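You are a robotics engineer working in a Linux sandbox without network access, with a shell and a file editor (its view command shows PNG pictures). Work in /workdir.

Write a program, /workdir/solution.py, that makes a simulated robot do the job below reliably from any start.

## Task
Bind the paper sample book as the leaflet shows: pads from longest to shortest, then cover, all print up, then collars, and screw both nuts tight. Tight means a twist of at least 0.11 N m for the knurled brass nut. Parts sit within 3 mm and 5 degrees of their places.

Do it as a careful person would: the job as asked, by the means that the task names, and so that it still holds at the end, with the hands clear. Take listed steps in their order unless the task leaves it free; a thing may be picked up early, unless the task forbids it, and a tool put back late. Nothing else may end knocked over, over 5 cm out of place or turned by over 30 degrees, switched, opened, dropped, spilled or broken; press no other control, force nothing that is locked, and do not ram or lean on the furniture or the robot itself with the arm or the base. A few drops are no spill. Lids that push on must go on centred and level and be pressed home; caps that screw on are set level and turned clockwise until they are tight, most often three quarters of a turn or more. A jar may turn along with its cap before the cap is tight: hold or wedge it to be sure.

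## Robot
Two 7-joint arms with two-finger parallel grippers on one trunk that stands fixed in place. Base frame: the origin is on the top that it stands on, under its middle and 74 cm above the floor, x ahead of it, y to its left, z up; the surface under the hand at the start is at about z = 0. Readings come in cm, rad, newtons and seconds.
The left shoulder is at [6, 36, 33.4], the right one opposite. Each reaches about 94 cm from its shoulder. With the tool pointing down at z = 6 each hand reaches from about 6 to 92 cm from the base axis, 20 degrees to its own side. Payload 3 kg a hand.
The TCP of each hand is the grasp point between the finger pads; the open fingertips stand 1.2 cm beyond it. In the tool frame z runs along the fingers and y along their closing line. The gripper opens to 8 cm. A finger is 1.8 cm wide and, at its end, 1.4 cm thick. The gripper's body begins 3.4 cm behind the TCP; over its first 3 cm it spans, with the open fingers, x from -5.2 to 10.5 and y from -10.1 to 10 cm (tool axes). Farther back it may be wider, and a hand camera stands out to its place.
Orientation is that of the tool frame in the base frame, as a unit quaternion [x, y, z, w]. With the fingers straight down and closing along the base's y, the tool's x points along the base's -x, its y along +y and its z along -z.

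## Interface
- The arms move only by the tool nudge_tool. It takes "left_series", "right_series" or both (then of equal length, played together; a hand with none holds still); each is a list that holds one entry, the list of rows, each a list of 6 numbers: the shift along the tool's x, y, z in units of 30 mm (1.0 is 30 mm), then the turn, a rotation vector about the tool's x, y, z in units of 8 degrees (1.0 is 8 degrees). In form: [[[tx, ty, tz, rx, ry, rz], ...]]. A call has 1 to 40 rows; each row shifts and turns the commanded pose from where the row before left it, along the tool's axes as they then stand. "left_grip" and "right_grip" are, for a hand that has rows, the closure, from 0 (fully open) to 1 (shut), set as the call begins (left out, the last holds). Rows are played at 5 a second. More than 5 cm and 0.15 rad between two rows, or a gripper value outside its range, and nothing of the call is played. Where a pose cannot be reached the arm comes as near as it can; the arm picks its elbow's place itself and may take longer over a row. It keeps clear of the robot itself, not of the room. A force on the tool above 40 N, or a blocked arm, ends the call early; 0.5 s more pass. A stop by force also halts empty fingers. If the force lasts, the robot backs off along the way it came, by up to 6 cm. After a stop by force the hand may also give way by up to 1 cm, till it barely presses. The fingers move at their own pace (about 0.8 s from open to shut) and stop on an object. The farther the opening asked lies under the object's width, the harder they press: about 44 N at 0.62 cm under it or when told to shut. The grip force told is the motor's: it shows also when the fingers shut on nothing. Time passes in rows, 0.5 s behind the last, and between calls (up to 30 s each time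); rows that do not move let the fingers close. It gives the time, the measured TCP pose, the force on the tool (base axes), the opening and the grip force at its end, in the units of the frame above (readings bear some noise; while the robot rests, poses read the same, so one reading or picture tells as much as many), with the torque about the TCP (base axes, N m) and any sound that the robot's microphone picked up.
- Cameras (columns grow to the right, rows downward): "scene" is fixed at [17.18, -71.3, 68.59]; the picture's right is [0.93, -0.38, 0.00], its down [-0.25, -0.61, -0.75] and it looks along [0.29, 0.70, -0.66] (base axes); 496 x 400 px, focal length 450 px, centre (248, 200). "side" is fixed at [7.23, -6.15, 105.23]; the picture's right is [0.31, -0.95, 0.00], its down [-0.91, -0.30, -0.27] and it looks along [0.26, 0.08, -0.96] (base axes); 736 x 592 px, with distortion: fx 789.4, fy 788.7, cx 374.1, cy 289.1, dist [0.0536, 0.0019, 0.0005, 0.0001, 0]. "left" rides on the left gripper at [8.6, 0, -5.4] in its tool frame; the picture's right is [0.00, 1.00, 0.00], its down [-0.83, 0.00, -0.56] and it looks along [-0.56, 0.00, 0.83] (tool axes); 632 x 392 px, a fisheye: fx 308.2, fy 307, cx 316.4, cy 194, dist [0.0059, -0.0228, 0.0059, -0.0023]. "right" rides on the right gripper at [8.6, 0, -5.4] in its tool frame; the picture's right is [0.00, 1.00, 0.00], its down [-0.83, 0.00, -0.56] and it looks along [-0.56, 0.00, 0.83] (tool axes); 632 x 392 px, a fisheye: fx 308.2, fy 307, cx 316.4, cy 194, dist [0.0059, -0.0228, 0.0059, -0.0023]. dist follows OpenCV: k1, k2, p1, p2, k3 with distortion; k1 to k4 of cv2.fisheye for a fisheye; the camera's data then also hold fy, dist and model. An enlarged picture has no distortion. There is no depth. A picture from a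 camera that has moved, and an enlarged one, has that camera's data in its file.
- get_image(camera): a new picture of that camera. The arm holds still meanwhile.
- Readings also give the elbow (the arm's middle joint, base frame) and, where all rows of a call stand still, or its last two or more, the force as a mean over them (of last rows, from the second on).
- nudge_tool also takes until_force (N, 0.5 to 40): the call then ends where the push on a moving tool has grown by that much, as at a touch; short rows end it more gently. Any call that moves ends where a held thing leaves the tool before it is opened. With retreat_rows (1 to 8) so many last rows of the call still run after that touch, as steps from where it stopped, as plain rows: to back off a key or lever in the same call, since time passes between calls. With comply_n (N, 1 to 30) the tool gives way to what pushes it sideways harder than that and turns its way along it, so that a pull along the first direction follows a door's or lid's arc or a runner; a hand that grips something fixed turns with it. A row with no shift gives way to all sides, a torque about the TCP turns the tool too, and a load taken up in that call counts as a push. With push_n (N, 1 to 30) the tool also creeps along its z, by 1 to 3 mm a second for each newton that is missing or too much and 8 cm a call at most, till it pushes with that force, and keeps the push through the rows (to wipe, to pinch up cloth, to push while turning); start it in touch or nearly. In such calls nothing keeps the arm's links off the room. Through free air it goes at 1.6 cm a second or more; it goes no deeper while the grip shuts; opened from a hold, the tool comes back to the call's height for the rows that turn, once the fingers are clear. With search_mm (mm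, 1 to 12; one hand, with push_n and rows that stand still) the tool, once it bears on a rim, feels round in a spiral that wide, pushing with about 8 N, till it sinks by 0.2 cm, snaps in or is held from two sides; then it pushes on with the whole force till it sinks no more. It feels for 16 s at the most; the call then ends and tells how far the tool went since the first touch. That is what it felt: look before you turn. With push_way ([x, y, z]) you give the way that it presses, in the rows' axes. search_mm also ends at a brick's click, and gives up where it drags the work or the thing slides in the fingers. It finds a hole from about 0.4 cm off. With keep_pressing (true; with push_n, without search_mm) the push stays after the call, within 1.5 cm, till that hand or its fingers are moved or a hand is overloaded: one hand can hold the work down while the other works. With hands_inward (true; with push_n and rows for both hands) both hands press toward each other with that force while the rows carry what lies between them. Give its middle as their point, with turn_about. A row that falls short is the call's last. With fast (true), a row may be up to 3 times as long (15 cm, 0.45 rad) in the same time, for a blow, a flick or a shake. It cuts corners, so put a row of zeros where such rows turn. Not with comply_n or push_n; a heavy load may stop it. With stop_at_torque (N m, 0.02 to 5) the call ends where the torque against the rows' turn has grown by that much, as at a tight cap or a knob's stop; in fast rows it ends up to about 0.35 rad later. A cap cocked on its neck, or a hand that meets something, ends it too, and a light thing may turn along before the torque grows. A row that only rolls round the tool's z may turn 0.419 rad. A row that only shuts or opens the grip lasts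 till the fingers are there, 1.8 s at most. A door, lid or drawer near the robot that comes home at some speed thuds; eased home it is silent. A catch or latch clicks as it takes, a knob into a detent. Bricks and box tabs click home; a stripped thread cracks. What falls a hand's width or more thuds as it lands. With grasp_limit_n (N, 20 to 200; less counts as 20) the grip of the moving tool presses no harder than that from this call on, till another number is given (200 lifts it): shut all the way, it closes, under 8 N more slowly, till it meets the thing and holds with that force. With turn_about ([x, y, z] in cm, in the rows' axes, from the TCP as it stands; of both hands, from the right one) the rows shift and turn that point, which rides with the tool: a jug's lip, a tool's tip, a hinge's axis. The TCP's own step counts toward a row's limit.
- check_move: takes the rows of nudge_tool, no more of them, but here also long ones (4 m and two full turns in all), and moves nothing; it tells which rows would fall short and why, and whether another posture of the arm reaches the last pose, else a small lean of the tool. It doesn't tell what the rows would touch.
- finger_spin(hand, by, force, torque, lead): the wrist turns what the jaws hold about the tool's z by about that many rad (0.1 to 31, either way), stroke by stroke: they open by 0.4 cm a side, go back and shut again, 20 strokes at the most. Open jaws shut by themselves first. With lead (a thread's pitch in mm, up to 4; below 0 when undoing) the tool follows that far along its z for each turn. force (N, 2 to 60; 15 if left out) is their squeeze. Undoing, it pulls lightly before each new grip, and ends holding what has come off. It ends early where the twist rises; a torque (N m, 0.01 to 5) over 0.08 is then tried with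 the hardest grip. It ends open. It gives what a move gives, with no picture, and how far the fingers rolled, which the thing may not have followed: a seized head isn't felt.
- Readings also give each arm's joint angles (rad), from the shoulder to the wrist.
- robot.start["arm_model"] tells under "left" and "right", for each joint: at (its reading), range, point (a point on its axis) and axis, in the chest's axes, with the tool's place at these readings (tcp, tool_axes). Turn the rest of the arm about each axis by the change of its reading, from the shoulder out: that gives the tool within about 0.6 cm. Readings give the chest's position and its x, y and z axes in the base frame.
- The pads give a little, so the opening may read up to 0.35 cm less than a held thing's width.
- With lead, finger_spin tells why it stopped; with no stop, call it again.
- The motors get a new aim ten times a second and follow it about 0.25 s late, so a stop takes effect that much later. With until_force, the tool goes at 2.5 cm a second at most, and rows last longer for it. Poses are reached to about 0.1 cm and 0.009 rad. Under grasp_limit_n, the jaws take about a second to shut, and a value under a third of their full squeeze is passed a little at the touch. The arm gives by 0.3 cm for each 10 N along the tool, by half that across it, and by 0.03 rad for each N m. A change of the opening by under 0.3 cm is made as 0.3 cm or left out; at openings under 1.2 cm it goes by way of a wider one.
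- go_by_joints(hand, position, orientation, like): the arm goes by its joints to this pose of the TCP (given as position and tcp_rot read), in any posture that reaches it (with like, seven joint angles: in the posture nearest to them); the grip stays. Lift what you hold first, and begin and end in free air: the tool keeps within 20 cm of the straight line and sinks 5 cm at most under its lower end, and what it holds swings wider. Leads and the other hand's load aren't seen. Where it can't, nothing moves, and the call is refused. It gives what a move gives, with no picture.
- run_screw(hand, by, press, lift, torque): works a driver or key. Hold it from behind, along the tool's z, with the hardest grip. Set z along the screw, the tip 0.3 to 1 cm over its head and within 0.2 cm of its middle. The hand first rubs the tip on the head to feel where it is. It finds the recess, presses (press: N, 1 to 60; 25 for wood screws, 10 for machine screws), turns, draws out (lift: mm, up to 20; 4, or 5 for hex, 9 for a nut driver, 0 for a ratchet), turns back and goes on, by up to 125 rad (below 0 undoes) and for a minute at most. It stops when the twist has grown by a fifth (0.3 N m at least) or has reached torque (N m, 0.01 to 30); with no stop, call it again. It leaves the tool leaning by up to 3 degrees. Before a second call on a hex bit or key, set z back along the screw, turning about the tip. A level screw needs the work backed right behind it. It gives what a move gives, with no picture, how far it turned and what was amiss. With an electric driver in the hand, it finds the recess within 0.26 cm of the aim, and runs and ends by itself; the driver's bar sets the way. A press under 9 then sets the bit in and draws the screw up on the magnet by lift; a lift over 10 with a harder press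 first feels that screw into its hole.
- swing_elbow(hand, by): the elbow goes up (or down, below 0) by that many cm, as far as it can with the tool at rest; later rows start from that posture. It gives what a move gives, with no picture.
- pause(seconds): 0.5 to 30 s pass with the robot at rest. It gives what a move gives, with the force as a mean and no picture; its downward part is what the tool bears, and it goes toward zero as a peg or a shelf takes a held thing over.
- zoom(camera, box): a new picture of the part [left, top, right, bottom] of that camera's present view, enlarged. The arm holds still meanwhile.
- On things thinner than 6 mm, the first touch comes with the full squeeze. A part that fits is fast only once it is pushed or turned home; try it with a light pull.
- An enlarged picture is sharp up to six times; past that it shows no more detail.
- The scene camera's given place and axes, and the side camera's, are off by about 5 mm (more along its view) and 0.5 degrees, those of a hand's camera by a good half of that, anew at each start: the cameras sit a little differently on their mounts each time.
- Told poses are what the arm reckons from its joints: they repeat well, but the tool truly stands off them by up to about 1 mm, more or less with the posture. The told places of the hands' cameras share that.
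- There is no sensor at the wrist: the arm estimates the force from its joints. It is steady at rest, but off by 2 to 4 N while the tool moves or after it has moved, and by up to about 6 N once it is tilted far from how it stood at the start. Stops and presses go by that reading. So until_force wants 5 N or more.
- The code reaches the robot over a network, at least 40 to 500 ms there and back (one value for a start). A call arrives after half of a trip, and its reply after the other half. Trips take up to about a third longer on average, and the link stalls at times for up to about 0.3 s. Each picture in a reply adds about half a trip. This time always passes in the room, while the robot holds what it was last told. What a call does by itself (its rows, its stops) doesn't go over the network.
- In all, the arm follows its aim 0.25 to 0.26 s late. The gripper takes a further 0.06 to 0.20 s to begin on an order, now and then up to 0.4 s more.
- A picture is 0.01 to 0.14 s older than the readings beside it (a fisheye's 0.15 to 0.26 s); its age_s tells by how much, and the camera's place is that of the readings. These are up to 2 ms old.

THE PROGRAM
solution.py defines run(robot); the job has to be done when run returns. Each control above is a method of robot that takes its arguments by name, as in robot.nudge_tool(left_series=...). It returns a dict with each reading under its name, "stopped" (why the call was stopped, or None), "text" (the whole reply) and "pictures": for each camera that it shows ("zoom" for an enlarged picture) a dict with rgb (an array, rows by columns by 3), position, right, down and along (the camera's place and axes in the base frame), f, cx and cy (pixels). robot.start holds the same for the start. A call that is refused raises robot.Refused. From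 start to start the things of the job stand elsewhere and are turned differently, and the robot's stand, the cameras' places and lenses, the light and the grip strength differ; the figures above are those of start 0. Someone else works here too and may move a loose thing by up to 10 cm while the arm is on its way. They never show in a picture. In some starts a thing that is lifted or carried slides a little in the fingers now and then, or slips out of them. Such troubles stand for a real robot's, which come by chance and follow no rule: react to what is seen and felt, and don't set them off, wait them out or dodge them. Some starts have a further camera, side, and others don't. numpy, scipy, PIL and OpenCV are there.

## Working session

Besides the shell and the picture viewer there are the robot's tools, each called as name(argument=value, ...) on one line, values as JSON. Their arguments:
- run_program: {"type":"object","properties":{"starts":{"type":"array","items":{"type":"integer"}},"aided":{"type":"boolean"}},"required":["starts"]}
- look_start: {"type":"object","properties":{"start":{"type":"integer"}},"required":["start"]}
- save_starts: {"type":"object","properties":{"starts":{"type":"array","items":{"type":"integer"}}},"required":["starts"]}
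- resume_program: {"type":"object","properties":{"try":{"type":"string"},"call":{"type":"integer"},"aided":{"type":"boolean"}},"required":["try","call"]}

Start 0 reads:
clock: 0.0
left_position: [49.98, 23.3, 28.77]
left_tcp_rot: [0.003, 1.0, 0.001, 0.003]
left_force: [0.0, 0.0, 0.0]
left_moment: [0.0, 0.0, 0.0]
left_opening: 8.0
left_gripper_force: 0.0
left_joint angles: [0.18, -0.218, 0.099, 2.435, 0.024, 0.918, 0.258]
left_elbow: [6.97, 35.0, 66.01]
right_position: [61.77, -22.67, 31.45]
right_tcp_rot: [0.002, 1.0, 0.002, -0.001]
right_force: [0.0, 0.0, 0.0]
right_moment: [0.0, 0.0, 0.0]
right_opening: 8.0
right_gripper_force: 0.1
right_joint angles: [0.155, 0.093, 0.08, 1.998, -0.005, 1.051, 0.241]
right_elbow: [16.91, -33.61, 64.11]
chest position: [0.01, -0.01, 33.39]
chest axes: [[1.0, 0.0, 0.0], [0.0, 1.0, 0.0], [0.0, 0.0, 1.0]]
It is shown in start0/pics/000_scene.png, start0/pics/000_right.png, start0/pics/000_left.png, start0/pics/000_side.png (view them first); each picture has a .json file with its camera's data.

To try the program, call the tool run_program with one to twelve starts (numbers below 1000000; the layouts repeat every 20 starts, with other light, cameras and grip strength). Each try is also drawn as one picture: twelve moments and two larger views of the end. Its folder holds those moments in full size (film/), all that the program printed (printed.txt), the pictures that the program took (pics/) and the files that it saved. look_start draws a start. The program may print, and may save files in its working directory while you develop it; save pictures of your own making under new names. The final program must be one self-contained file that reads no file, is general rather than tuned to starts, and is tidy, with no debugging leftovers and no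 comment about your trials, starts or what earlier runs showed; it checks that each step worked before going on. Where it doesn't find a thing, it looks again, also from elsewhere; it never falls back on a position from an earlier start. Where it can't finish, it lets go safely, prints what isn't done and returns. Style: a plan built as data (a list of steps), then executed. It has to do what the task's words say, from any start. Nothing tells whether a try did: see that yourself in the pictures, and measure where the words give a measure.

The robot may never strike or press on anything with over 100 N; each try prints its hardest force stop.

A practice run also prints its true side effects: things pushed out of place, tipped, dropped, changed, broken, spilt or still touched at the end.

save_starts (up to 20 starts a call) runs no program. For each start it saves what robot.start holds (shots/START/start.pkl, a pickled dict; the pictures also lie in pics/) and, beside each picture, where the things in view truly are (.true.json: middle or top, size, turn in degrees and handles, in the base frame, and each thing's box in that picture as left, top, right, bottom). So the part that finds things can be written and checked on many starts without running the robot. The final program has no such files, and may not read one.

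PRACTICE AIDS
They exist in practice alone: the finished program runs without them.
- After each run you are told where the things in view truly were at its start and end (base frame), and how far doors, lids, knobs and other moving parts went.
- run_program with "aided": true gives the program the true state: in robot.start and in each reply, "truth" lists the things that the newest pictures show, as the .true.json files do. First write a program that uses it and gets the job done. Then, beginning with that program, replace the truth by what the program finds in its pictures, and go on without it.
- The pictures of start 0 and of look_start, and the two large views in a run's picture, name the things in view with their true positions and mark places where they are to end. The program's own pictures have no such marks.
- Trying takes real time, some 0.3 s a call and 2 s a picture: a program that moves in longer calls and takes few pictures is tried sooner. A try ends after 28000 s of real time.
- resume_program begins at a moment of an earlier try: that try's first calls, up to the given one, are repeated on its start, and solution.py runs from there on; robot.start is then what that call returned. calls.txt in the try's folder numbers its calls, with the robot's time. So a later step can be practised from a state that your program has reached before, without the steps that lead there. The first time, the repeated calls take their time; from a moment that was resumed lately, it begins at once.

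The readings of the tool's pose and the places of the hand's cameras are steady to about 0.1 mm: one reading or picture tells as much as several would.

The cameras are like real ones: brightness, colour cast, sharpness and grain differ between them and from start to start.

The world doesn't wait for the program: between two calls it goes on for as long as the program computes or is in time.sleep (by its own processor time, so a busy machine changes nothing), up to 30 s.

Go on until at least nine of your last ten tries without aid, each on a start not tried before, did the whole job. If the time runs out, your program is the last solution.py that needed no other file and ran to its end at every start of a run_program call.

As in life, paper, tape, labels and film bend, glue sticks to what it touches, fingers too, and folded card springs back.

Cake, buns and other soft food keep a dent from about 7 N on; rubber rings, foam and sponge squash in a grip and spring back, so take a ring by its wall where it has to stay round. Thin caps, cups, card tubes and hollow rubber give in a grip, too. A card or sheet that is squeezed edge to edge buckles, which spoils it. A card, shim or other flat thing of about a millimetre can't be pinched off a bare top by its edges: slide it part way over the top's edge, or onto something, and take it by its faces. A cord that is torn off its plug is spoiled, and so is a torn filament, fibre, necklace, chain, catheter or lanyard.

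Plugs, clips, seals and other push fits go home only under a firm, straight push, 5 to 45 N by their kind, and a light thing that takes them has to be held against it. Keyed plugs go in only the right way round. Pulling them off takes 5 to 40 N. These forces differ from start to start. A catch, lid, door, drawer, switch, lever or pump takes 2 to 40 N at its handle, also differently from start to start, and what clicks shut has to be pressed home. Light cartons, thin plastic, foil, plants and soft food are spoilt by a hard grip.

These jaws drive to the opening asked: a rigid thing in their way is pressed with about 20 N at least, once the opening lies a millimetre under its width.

```bash
cd /workdir; ls -laR . | head -50; nproc; free -g; python3 -c "import cv2, scipy, numpy, sys; print(cv2.__version__, scipy.__version__, numpy.__version__, sys.version)"; for f in start0/pics/*.json; do echo $f; cat $f; echo; done
```

```text
.:
total 16
drwxr-xr-x  4 agent agent 4096 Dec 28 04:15 .
drwxr-xr-x 22 root  root  4096 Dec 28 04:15 ..
drwxr-xr-x  2 agent agent 4096 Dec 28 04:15 pics
drwxr-xr-x  3 agent agent 4096 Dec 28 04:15 start0

./pics:
total 8
drwxr-xr-x 2 agent agent 4096 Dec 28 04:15 .
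drwxr-xr-x 4 agent agent 4096 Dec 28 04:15 ..

./start0:
total 12
drwxr-xr-x 3 agent agent 4096 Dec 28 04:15 .
drwxr-xr-x 4 agent agent 4096 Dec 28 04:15 ..
drwxr-xr-x 2 agent agent 4096 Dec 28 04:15 pics

./start0/pics:
total 1760
drwxr-xr-x 2 agent agent   4096 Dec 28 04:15 .
drwxr-xr-x 3 agent agent   4096 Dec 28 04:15 ..
-rw-r--r-- 1 agent agent    266 Jan  1  1970 000_left.json
-rw-r--r-- 1 agent agent 367781 Jan  1  1970 000_left.png
-rw-r--r-- 1 agent agent    270 Jan  1  1970 000_right.json
-rw-r--r-- 1 agent agent 355223 Jan  1  1970 000_right.png
-rw-r--r-- 1 agent agent    195 Jan  1  1970 000_scene.json
-rw-r--r-- 1 agent agent 356527 Jan  1  1970 000_scene.png
-rw-r--r-- 1 agent agent    271 Jan  1  1970 000_side.json
-rw-r--r-- 1 agent agent 691462 Jan  1  1970 000_side.png
2
               total        used        free      shared  buff/cache   available
Mem:               3           0           3           0           0           3
Swap:              0           0           0
4.12.0 1.16.1 2.3.5 3.13.15 (main, Aug  5 2026, 12:25:43) [GCC 15.3.0]
start0/pics/000_left.json
{"position": [41.2, 23.4, 34.18], "right": [0.0058, 1.0, 0.0011], "down": [0.8244, -0.0054, 0.566], "along": [0.566, -0.0023, -0.8244], "f": 308.2, "cx": 316.4, "cy": 194.0, "fy": 307.0, "dist": [0.0059, -0.0228, 0.0059, -0.0023], "model": "fisheye", "age_s": 0.219}
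start0/pics/000_right.json
{"position": [53.24, -22.72, 36.95], "right": [0.0034, 1.0, 0.0031], "down": [0.8284, -0.0045, 0.5601], "along": [0.5601, 0.0007, -0.8284], "f": 308.2, "cx": 316.4, "cy": 194.0, "fy": 307.0, "dist": [0.0059, -0.0228, 0.0059, -0.0023], "model": "fisheye", "age_s": 0.245}
start0/pics/000_scene.json
{"position": [17.18, -71.3, 68.59], "right": [0.9252, -0.3794, 0.0], "down": [-0.2494, -0.6082, -0.7536], "along": [0.2859, 0.6973, -0.6573], "f": 450.1, "cx": 248.0, "cy": 200.0, "age_s": 0.042}
start0/pics/000_side.json
{"position": [7.23, -6.15, 105.23], "right": [0.313, -0.9498, 0.0], "down": [-0.9143, -0.3013, -0.2707], "along": [0.2571, 0.0847, -0.9627], "f": 789.4, "cx": 374.1, "cy": 289.1, "fy": 788.7, "dist": [0.0536, 0.0019, 0.0005, 0.0001, 0], "model": "radial", "age_s": 0.022}
```

View /workdir/start0/pics/000_scene.png

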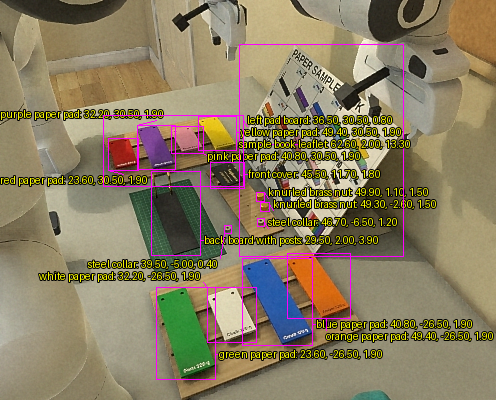

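View /workdir/start0/pics/000_side.png

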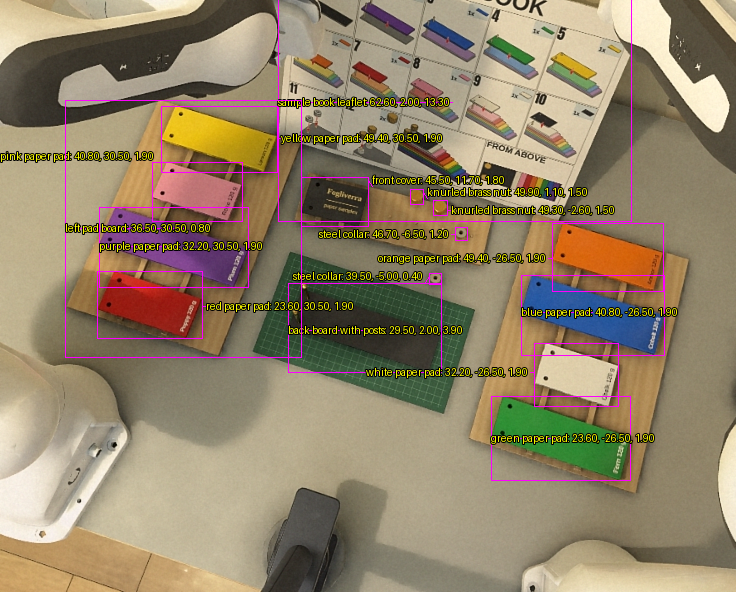

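View /workdir/start0/pics/000_left.png

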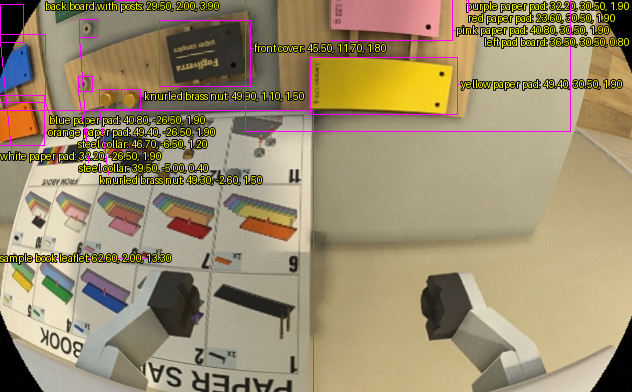

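View /workdir/start0/pics/000_right.png

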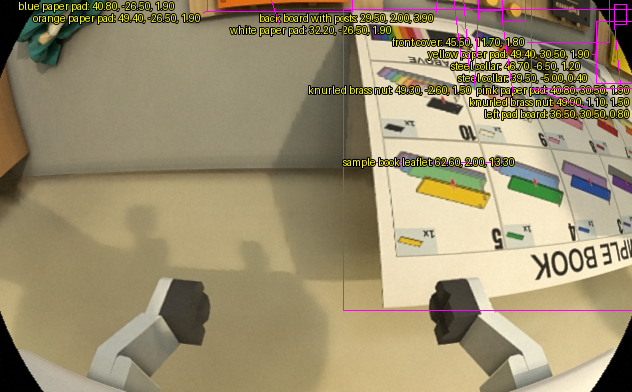

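save_starts(starts=[0,1,2,3,4,5,6,7,8,9,10,11,12,13,14,15,16,17,18,19])

```text
shots/0: start.pkl, pics/000_scene.true.json, pics/000_right.true.json, pics/000_left.true.json, pics/000_side.true.json
shots/1: start.pkl, pics/000_scene.true.json, pics/000_right.true.json, pics/000_left.true.json, pics/000_side.true.json
shots/2: start.pkl, pics/000_scene.true.json, pics/000_right.true.json, pics/000_left.true.json, pics/000_side.true.json
shots/3: start.pkl, pics/000_scene.true.json, pics/000_right.true.json, pics/000_left.true.json, pics/000_side.true.json
shots/4: start.pkl, pics/000_scene.true.json, pics/000_right.true.json, pics/000_left.true.json, pics/000_side.true.json
shots/5: start.pkl, pics/000_scene.true.json, pics/000_right.true.json, pics/000_left.true.json, pics/000_side.true.json
shots/6: start.pkl, pics/000_scene.true.json, pics/000_right.true.json, pics/000_left.true.json, pics/000_side.true.json
shots/7: start.pkl, pics/000_scene.true.json, pics/000_right.true.json, pics/000_left.true.json, pics/000_side.true.json
shots/8: start.pkl, pics/000_scene.true.json, pics/000_right.true.json, pics/000_left.true.json, pics/000_side.true.json
shots/9: start.pkl, pics/000_scene.true.json, pics/000_right.true.json, pics/000_left.true.json, pics/000_side.true.json
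shots/10: start.pkl, pics/000_scene.true.json, pics/000_right.true.json, pics/000_left.true.json, pics/000_side.true.json
shots/11: start.pkl, pics/000_scene.true.json, pics/000_right.true.json, pics/000_left.true.json, pics/000_side.true.json
shots/12: start.pkl, pics/000_scene.true.json, pics/000_right.true.json, pics/000_left.true.json, pics/000_side.true.json
shots/13: start.pkl, pics/000_scene.true.json, pics/000_right.true.json, pics/000_left.true.json, pics/000_side.true.json
shots/14: start.pkl, pics/000_scene.true.json, pics/000_right.true.json, pics/000_left.true.json, pics/000_side.true.json
shots/15: start.pkl, pics/000_scene.true.json, pics/000_right.true.json, pics/000_left.true.json, pics/000_side.true.json
shots/16: start.pkl, pics/000_scene.true.json, pics/000_right.true.json, pics/000_left.true.json, pics/000_side.true.json
shots/17: start.pkl, pics/000_scene.true.json, pics/000_right.true.json, pics/000_left.true.json, pics/000_side.true.json
shots/18: start.pkl, pics/000_scene.true.json, pics/000_right.true.json, pics/000_left.true.json, pics/000_side.true.json
shots/19: start.pkl, pics/000_scene.true.json, pics/000_right.true.json, pics/000_left.true.json, pics/000_side.true.json
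```

```bash
cd /workdir; ls -la shots/0 shots/0/pics; cat shots/0/pics/000_side.true.json; echo; python3 -c "
import pickle
s=pickle.load(open('shots/0/start.pkl','rb'))
for k,v in s.items():
    if k=='pictures':
        for c,p in v.items():
            print(c,{a:(b if a!='rgb' else b.shape) for a,b in p.items()})
    else: print(k,repr(v))
"
```

```text
shots/0:
total 3328
drwxr-xr-x  3 agent agent    4096 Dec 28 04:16 .
drwxr-xr-x 22 agent agent    4096 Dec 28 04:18 ..
drwxr-xr-x  2 agent agent    4096 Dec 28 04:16 pics
-rw-r--r--  1 agent agent 3394121 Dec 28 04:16 start.pkl

shots/0/pics:
total 1788
drwxr-xr-x 2 agent agent   4096 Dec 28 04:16 .
drwxr-xr-x 3 agent agent   4096 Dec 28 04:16 ..
-rw-r--r-- 1 agent agent    266 Jan  1  1970 000_left.json
-rw-r--r-- 1 agent agent 360720 Jan  1  1970 000_left.png
-rw-r--r-- 1 agent agent   2601 Jan  1  1970 000_left.true.json
-rw-r--r-- 1 agent agent    270 Jan  1  1970 000_right.json
-rw-r--r-- 1 agent agent 357310 Jan  1  1970 000_right.png
-rw-r--r-- 1 agent agent   2558 Jan  1  1970 000_right.true.json
-rw-r--r-- 1 agent agent    195 Jan  1  1970 000_scene.json
-rw-r--r-- 1 agent agent 355706 Jan  1  1970 000_scene.png
-rw-r--r-- 1 agent agent   2653 Jan  1  1970 000_scene.true.json
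-rw-r--r-- 1 agent agent    271 Jan  1  1970 000_side.json
-rw-r--r-- 1 agent agent 707137 Jan  1  1970 000_side.png
-rw-r--r-- 1 agent agent   2651 Jan  1  1970 000_side.true.json
{"time_s": 0.0, "things": [{"name": "back board with posts", "centre": [29.5, 2.0, 3.9], "size": [20.0, 5.6, 7.2], "yaw": -90.0, "tilt": 0, "foot_top_z": [0.3, 7.5], "box": [288, 283, 441, 372]}, {"name": "purple paper pad", "centre": [32.2, 30.5, 1.9], "size": [19.6, 5.6, 0.6], "yaw": -90.0, "tilt": 0, "foot_top_z": [1.6, 2.2], "box": [99, 207, 248, 287]}, {"name": "blue paper pad", "centre": [40.8, -26.5, 1.9], "size": [18.2, 5.6, 0.6], "yaw": -90.0, "tilt": 0, "foot_top_z": [1.6, 2.2], "box": [521, 275, 664, 355]}, {"name": "green paper pad", "centre": [23.6, -26.5, 1.9], "size": [16.8, 5.6, 0.6], "yaw": -90.0, "tilt": 0, "foot_top_z": [1.6, 2.2], "box": [491, 396, 630, 480]}, {"name": "yellow paper pad", "centre": [49.4, 30.5, 1.9], "size": [15.4, 5.6, 0.6], "yaw": -90.0, "tilt": 0, "foot_top_z": [1.6, 2.2], "box": [161, 106, 277, 172]}, {"name": "orange paper pad", "centre": [49.4, -26.5, 1.9], "size": [14.0, 5.6, 0.6], "yaw": -90.0, "tilt": 0, "foot_top_z": [1.6, 2.2], "box": [552, 223, 663, 291]}, {"name": "red paper pad", "centre": [23.6, 30.5, 1.9], "size": [12.6, 5.6, 0.6], "yaw": -90.0, "tilt": 0, "foot_top_z": [1.6, 2.2], "box": [97, 271, 202, 338]}, {"name": "pink paper pad", "centre": [40.8, 30.5, 1.9], "size": [11.2, 5.6, 0.6], "yaw": -90.0, "tilt": 0, "foot_top_z": [1.6, 2.2], "box": [152, 162, 242, 221]}, {"name": "white paper pad", "centre": [32.2, -26.5, 1.9], "size": [9.8, 5.6, 0.6], "yaw": -90.0, "tilt": 0, "foot_top_z": [1.6, 2.2], "box": [534, 343, 618, 406]}, {"name": "front cover", "centre": [45.5, 11.7, 1.8], "size": [8.4, 5.6, 0.3], "yaw": -86.0, "tilt": 0, "foot_top_z":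 [1.6, 1.9], "box": [301, 177, 368, 226]}, {"name": "steel collar", "centre": [46.7, -6.5, 1.2], "size": [1.5, 1.5, 0.8], "yaw": -113.0, "tilt": 0, "foot_top_z": [0.8, 1.6], "box": [455, 227, 467, 240]}, {"name": "steel collar", "centre": [39.5, -5.0, 0.4], "size": [1.5, 1.5, 0.8], "yaw": 124.0, "tilt": 0, "foot_top_z": [0.0, 0.8], "box": [429, 273, 441, 284]}, {"name": "knurled brass nut", "centre": [49.3, -2.6, 1.5], "size": [1.8, 1.7, 1.4], "yaw": -127.0, "tilt": 0, "foot_top_z": [0.8, 2.3], "box": [433, 200, 447, 215]}, {"name": "knurled brass nut", "centre": [49.9, 1.1, 1.5], "size": [1.8, 1.7, 1.4], "yaw": 22.0, "tilt": 0, "foot_top_z": [0.8, 2.3], "box": [410, 189, 423, 204]}, {"name": "sample book leaflet", "centre": [62.6, 2.0, 13.3], "size": [42.0, 19.3, 26.5], "yaw": -90.0, "tilt": 0, "foot_top_z": [0.0, 26.5], "box": [278, -18, 631, 221]}, {"name": "left pad board", "centre": [36.5, 30.5, 0.8], "size": [22.0, 33.0, 1.6], "yaw": -90.0, "tilt": 0, "foot_top_z": [0.0, 1.6], "box": [65, 100, 301, 357]}]}
stopped None
text 'clock: 0.0\nleft_position: [49.98, 23.3, 28.77]\nleft_tcp_rot: [0.003, 1.0, 0.001, 0.003]\nleft_force: [0.0, 0.0, 0.0]\nleft_moment: [0.0, 0.0, 0.0]\nleft_opening: 8.0\nleft_gripper_force: 0.0\nleft_joint angles: [0.18, -0.218, 0.099, 2.435, 0.024, 0.918, 0.258]\nleft_elbow: [6.97, 35.0, 66.01]\nright_position: [61.77, -22.67, 31.45]\nright_tcp_rot: [0.002, 1.0, 0.002, -0.001]\nright_force: [0.0, 0.0, 0.0]\nright_moment: [0.0, 0.0, 0.0]\nright_opening: 8.0\nright_gripper_force: 0.1\nright_joint angles: [0.155, 0.093, 0.08, 1.998, -0.005, 1.051, 0.241]\nright_elbow: [16.91, -33.61, 64.11]\nchest position: [0.01, -0.01, 33.39]\nchest axes: [[1.0, 0.0, 0.0], [0.0, 1.0, 0.0], [0.0, 0.0, 1.0]]'
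clock 0.0
left_position [49.98, 23.3, 28.77]
left_tcp_rot [0.003, 1.0, 0.001, 0.003]
left_force [0.0, 0.0, 0.0]
left_moment [0.0, 0.0, 0.0]
left_opening 8.0
left_gripper_force 0.0
left_joint angles [0.18, -0.218, 0.099, 2.435, 0.024, 0.918, 0.258]
left_elbow [6.97, 35.0, 66.01]
right_position [61.77, -22.67, 31.45]
right_tcp_rot [0.002, 1.0, 0.002, -0.001]
right_force [0.0, 0.0, 0.0]
right_moment [0.0, 0.0, 0.0]
right_opening 8.0
right_gripper_force 0.1
right_joint angles [0.155, 0.093, 0.08, 1.998, -0.005, 1.051, 0.241]
right_elbow [16.91, -33.61, 64.11]
chest position [0.01, -0.01, 33.39]
chest axes [[1.0, 0.0, 0.0], [0.0, 1.0, 0.0], [0.0, 0.0, 1.0]]
scene {'position': array([ 17.18, -71.3 ,  68.59]), 'right': array([ 0.9252, -0.3794,  0.    ]), 'down': array([-0.2494, -0.6082, -0.7536]), 'along': array([ 0.2859,  0.6973, -0.6573]), 'f': 450.1, 'cx': 248.0, 'cy': 200.0, 'age_s': 0.042, 'rgb': (400, 496, 3)}
right {'position': array([ 53.24, -22.72,  36.95]), 'right': array([0.0034, 1.    , 0.0031]), 'down': array([ 0.8284, -0.0045,  0.5601]), 'along': array([ 5.601e-01,  7.000e-04, -8.284e-01]), 'f': 308.2, 'cx': 316.4, 'cy': 194.0, 'fy': 307.0, 'dist': array([ 0.0059, -0.0228,  0.0059, -0.0023]), 'model': 'fisheye', 'age_s': 0.245, 'rgb': (392, 632, 3)}
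left {'position': array([41.2 , 23.4 , 34.18]), 'right': array([0.0058, 1.    , 0.0011]), 'down': array([ 0.8244, -0.0054,  0.566 ]), 'along': array([ 0.566 , -0.0023, -0.8244]), 'f': 308.2, 'cx': 316.4, 'cy': 194.0, 'fy': 307.0, 'dist': array([ 0.0059, -0.0228,  0.0059, -0.0023]), 'model': 'fisheye', 'age_s': 0.219, 'rgb': (392, 632, 3)}
side {'position': array([  7.23,  -6.15, 105.23]), 'right': array([ 0.313 , -0.9498,  0.    ]), 'down': array([-0.9143, -0.3013, -0.2707]), 'along': array([ 0.2571,  0.0847, -0.9627]), 'f': 789.4, 'cx': 374.1, 'cy': 289.1, 'fy': 788.7, 'dist': array([0.0536, 0.0019, 0.0005, 0.0001, 0.    ]), 'model': 'radial', 'age_s': 0.022, 'rgb': (592, 736, 3)}
arm_model {'left': {'at': [0.18064, -0.21764, 0.09931, 2.43526, 0.02374, 0.91822, 0.25744], 'range': [[-2.86234, 2.86234], [-1.72788, 1.72788], [-2.86234, 2.86234], [0.10472, 3.03687], [-2.86234, 2.86234], [-0.57596, 3.12414], [-3.64774, 2.07694]], 'point': [[6.0, 36.0, 0.0], [6.0, 36.0, 0.0], [-0.71, 37.23, 30.86], [7.03, 34.98, 32.63], [41.36, 25.57, 16.04], [41.36, 25.57, 16.04], [49.91, 23.29, 5.39]], 'axis': [[0.0, 0.0, -1.0], [0.1796, 0.9837, 0.0], [0.2124, -0.0388, -0.9764], [0.2739, 0.9615, 0.0214], [-0.7704, 0.2061, 0.6033], [0.2602, 0.9655, 0.0025], [-0.0054, -0.0012, 1.0]], 'slides': [False, False, False, False, False, False, False], 'tcp': [49.97, 23.3, -4.61], 'tool_axes': [[-1.0, 0.0058, -0.0054], [0.0058, 1.0, 0.0012], [0.0054, 0.0012, -1.0]]}, 'right': {'at': [0.15499, 0.0925, 0.08098, 1.9991, -0.00471, 1.05121, 0.24103], 'range': [[-2.86234, 2.86234], [-1.72788, 1.72788], [-2.86234, 2.86234], [0.10472, 3.03687], [-2.86234, 2.86234], [-0.57596, 3.12414], [-3.64774, 2.07694]], 'point': [[6.0, -36.0, 0.0], [6.0, -36.0, 0.0], [8.88, -35.55, 31.47], [16.87, -33.63, 30.71], [53.23,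 -24.81, 18.77], [53.23, -24.81, 18.77], [61.77, -22.7, 8.06]], 'axis': [[0.0, 0.0, 1.0], [-0.1543, 0.988, 0.0], [0.0912, 0.0142, 0.9957], [-0.2333, 0.9724, 0.0075], [0.8428, 0.206, -0.4973], [-0.2356, 0.9718, 0.0034], [-0.0016, 0.0031, -1.0]], 'slides': [False, False, False, False, False, False, False], 'tcp': [61.75, -22.67, -1.94], 'tool_axes': [[-1.0, 0.0033, 0.0016], [0.0033, 1.0, 0.0031], [-0.0016, 0.0031, -1.0]]}}
```

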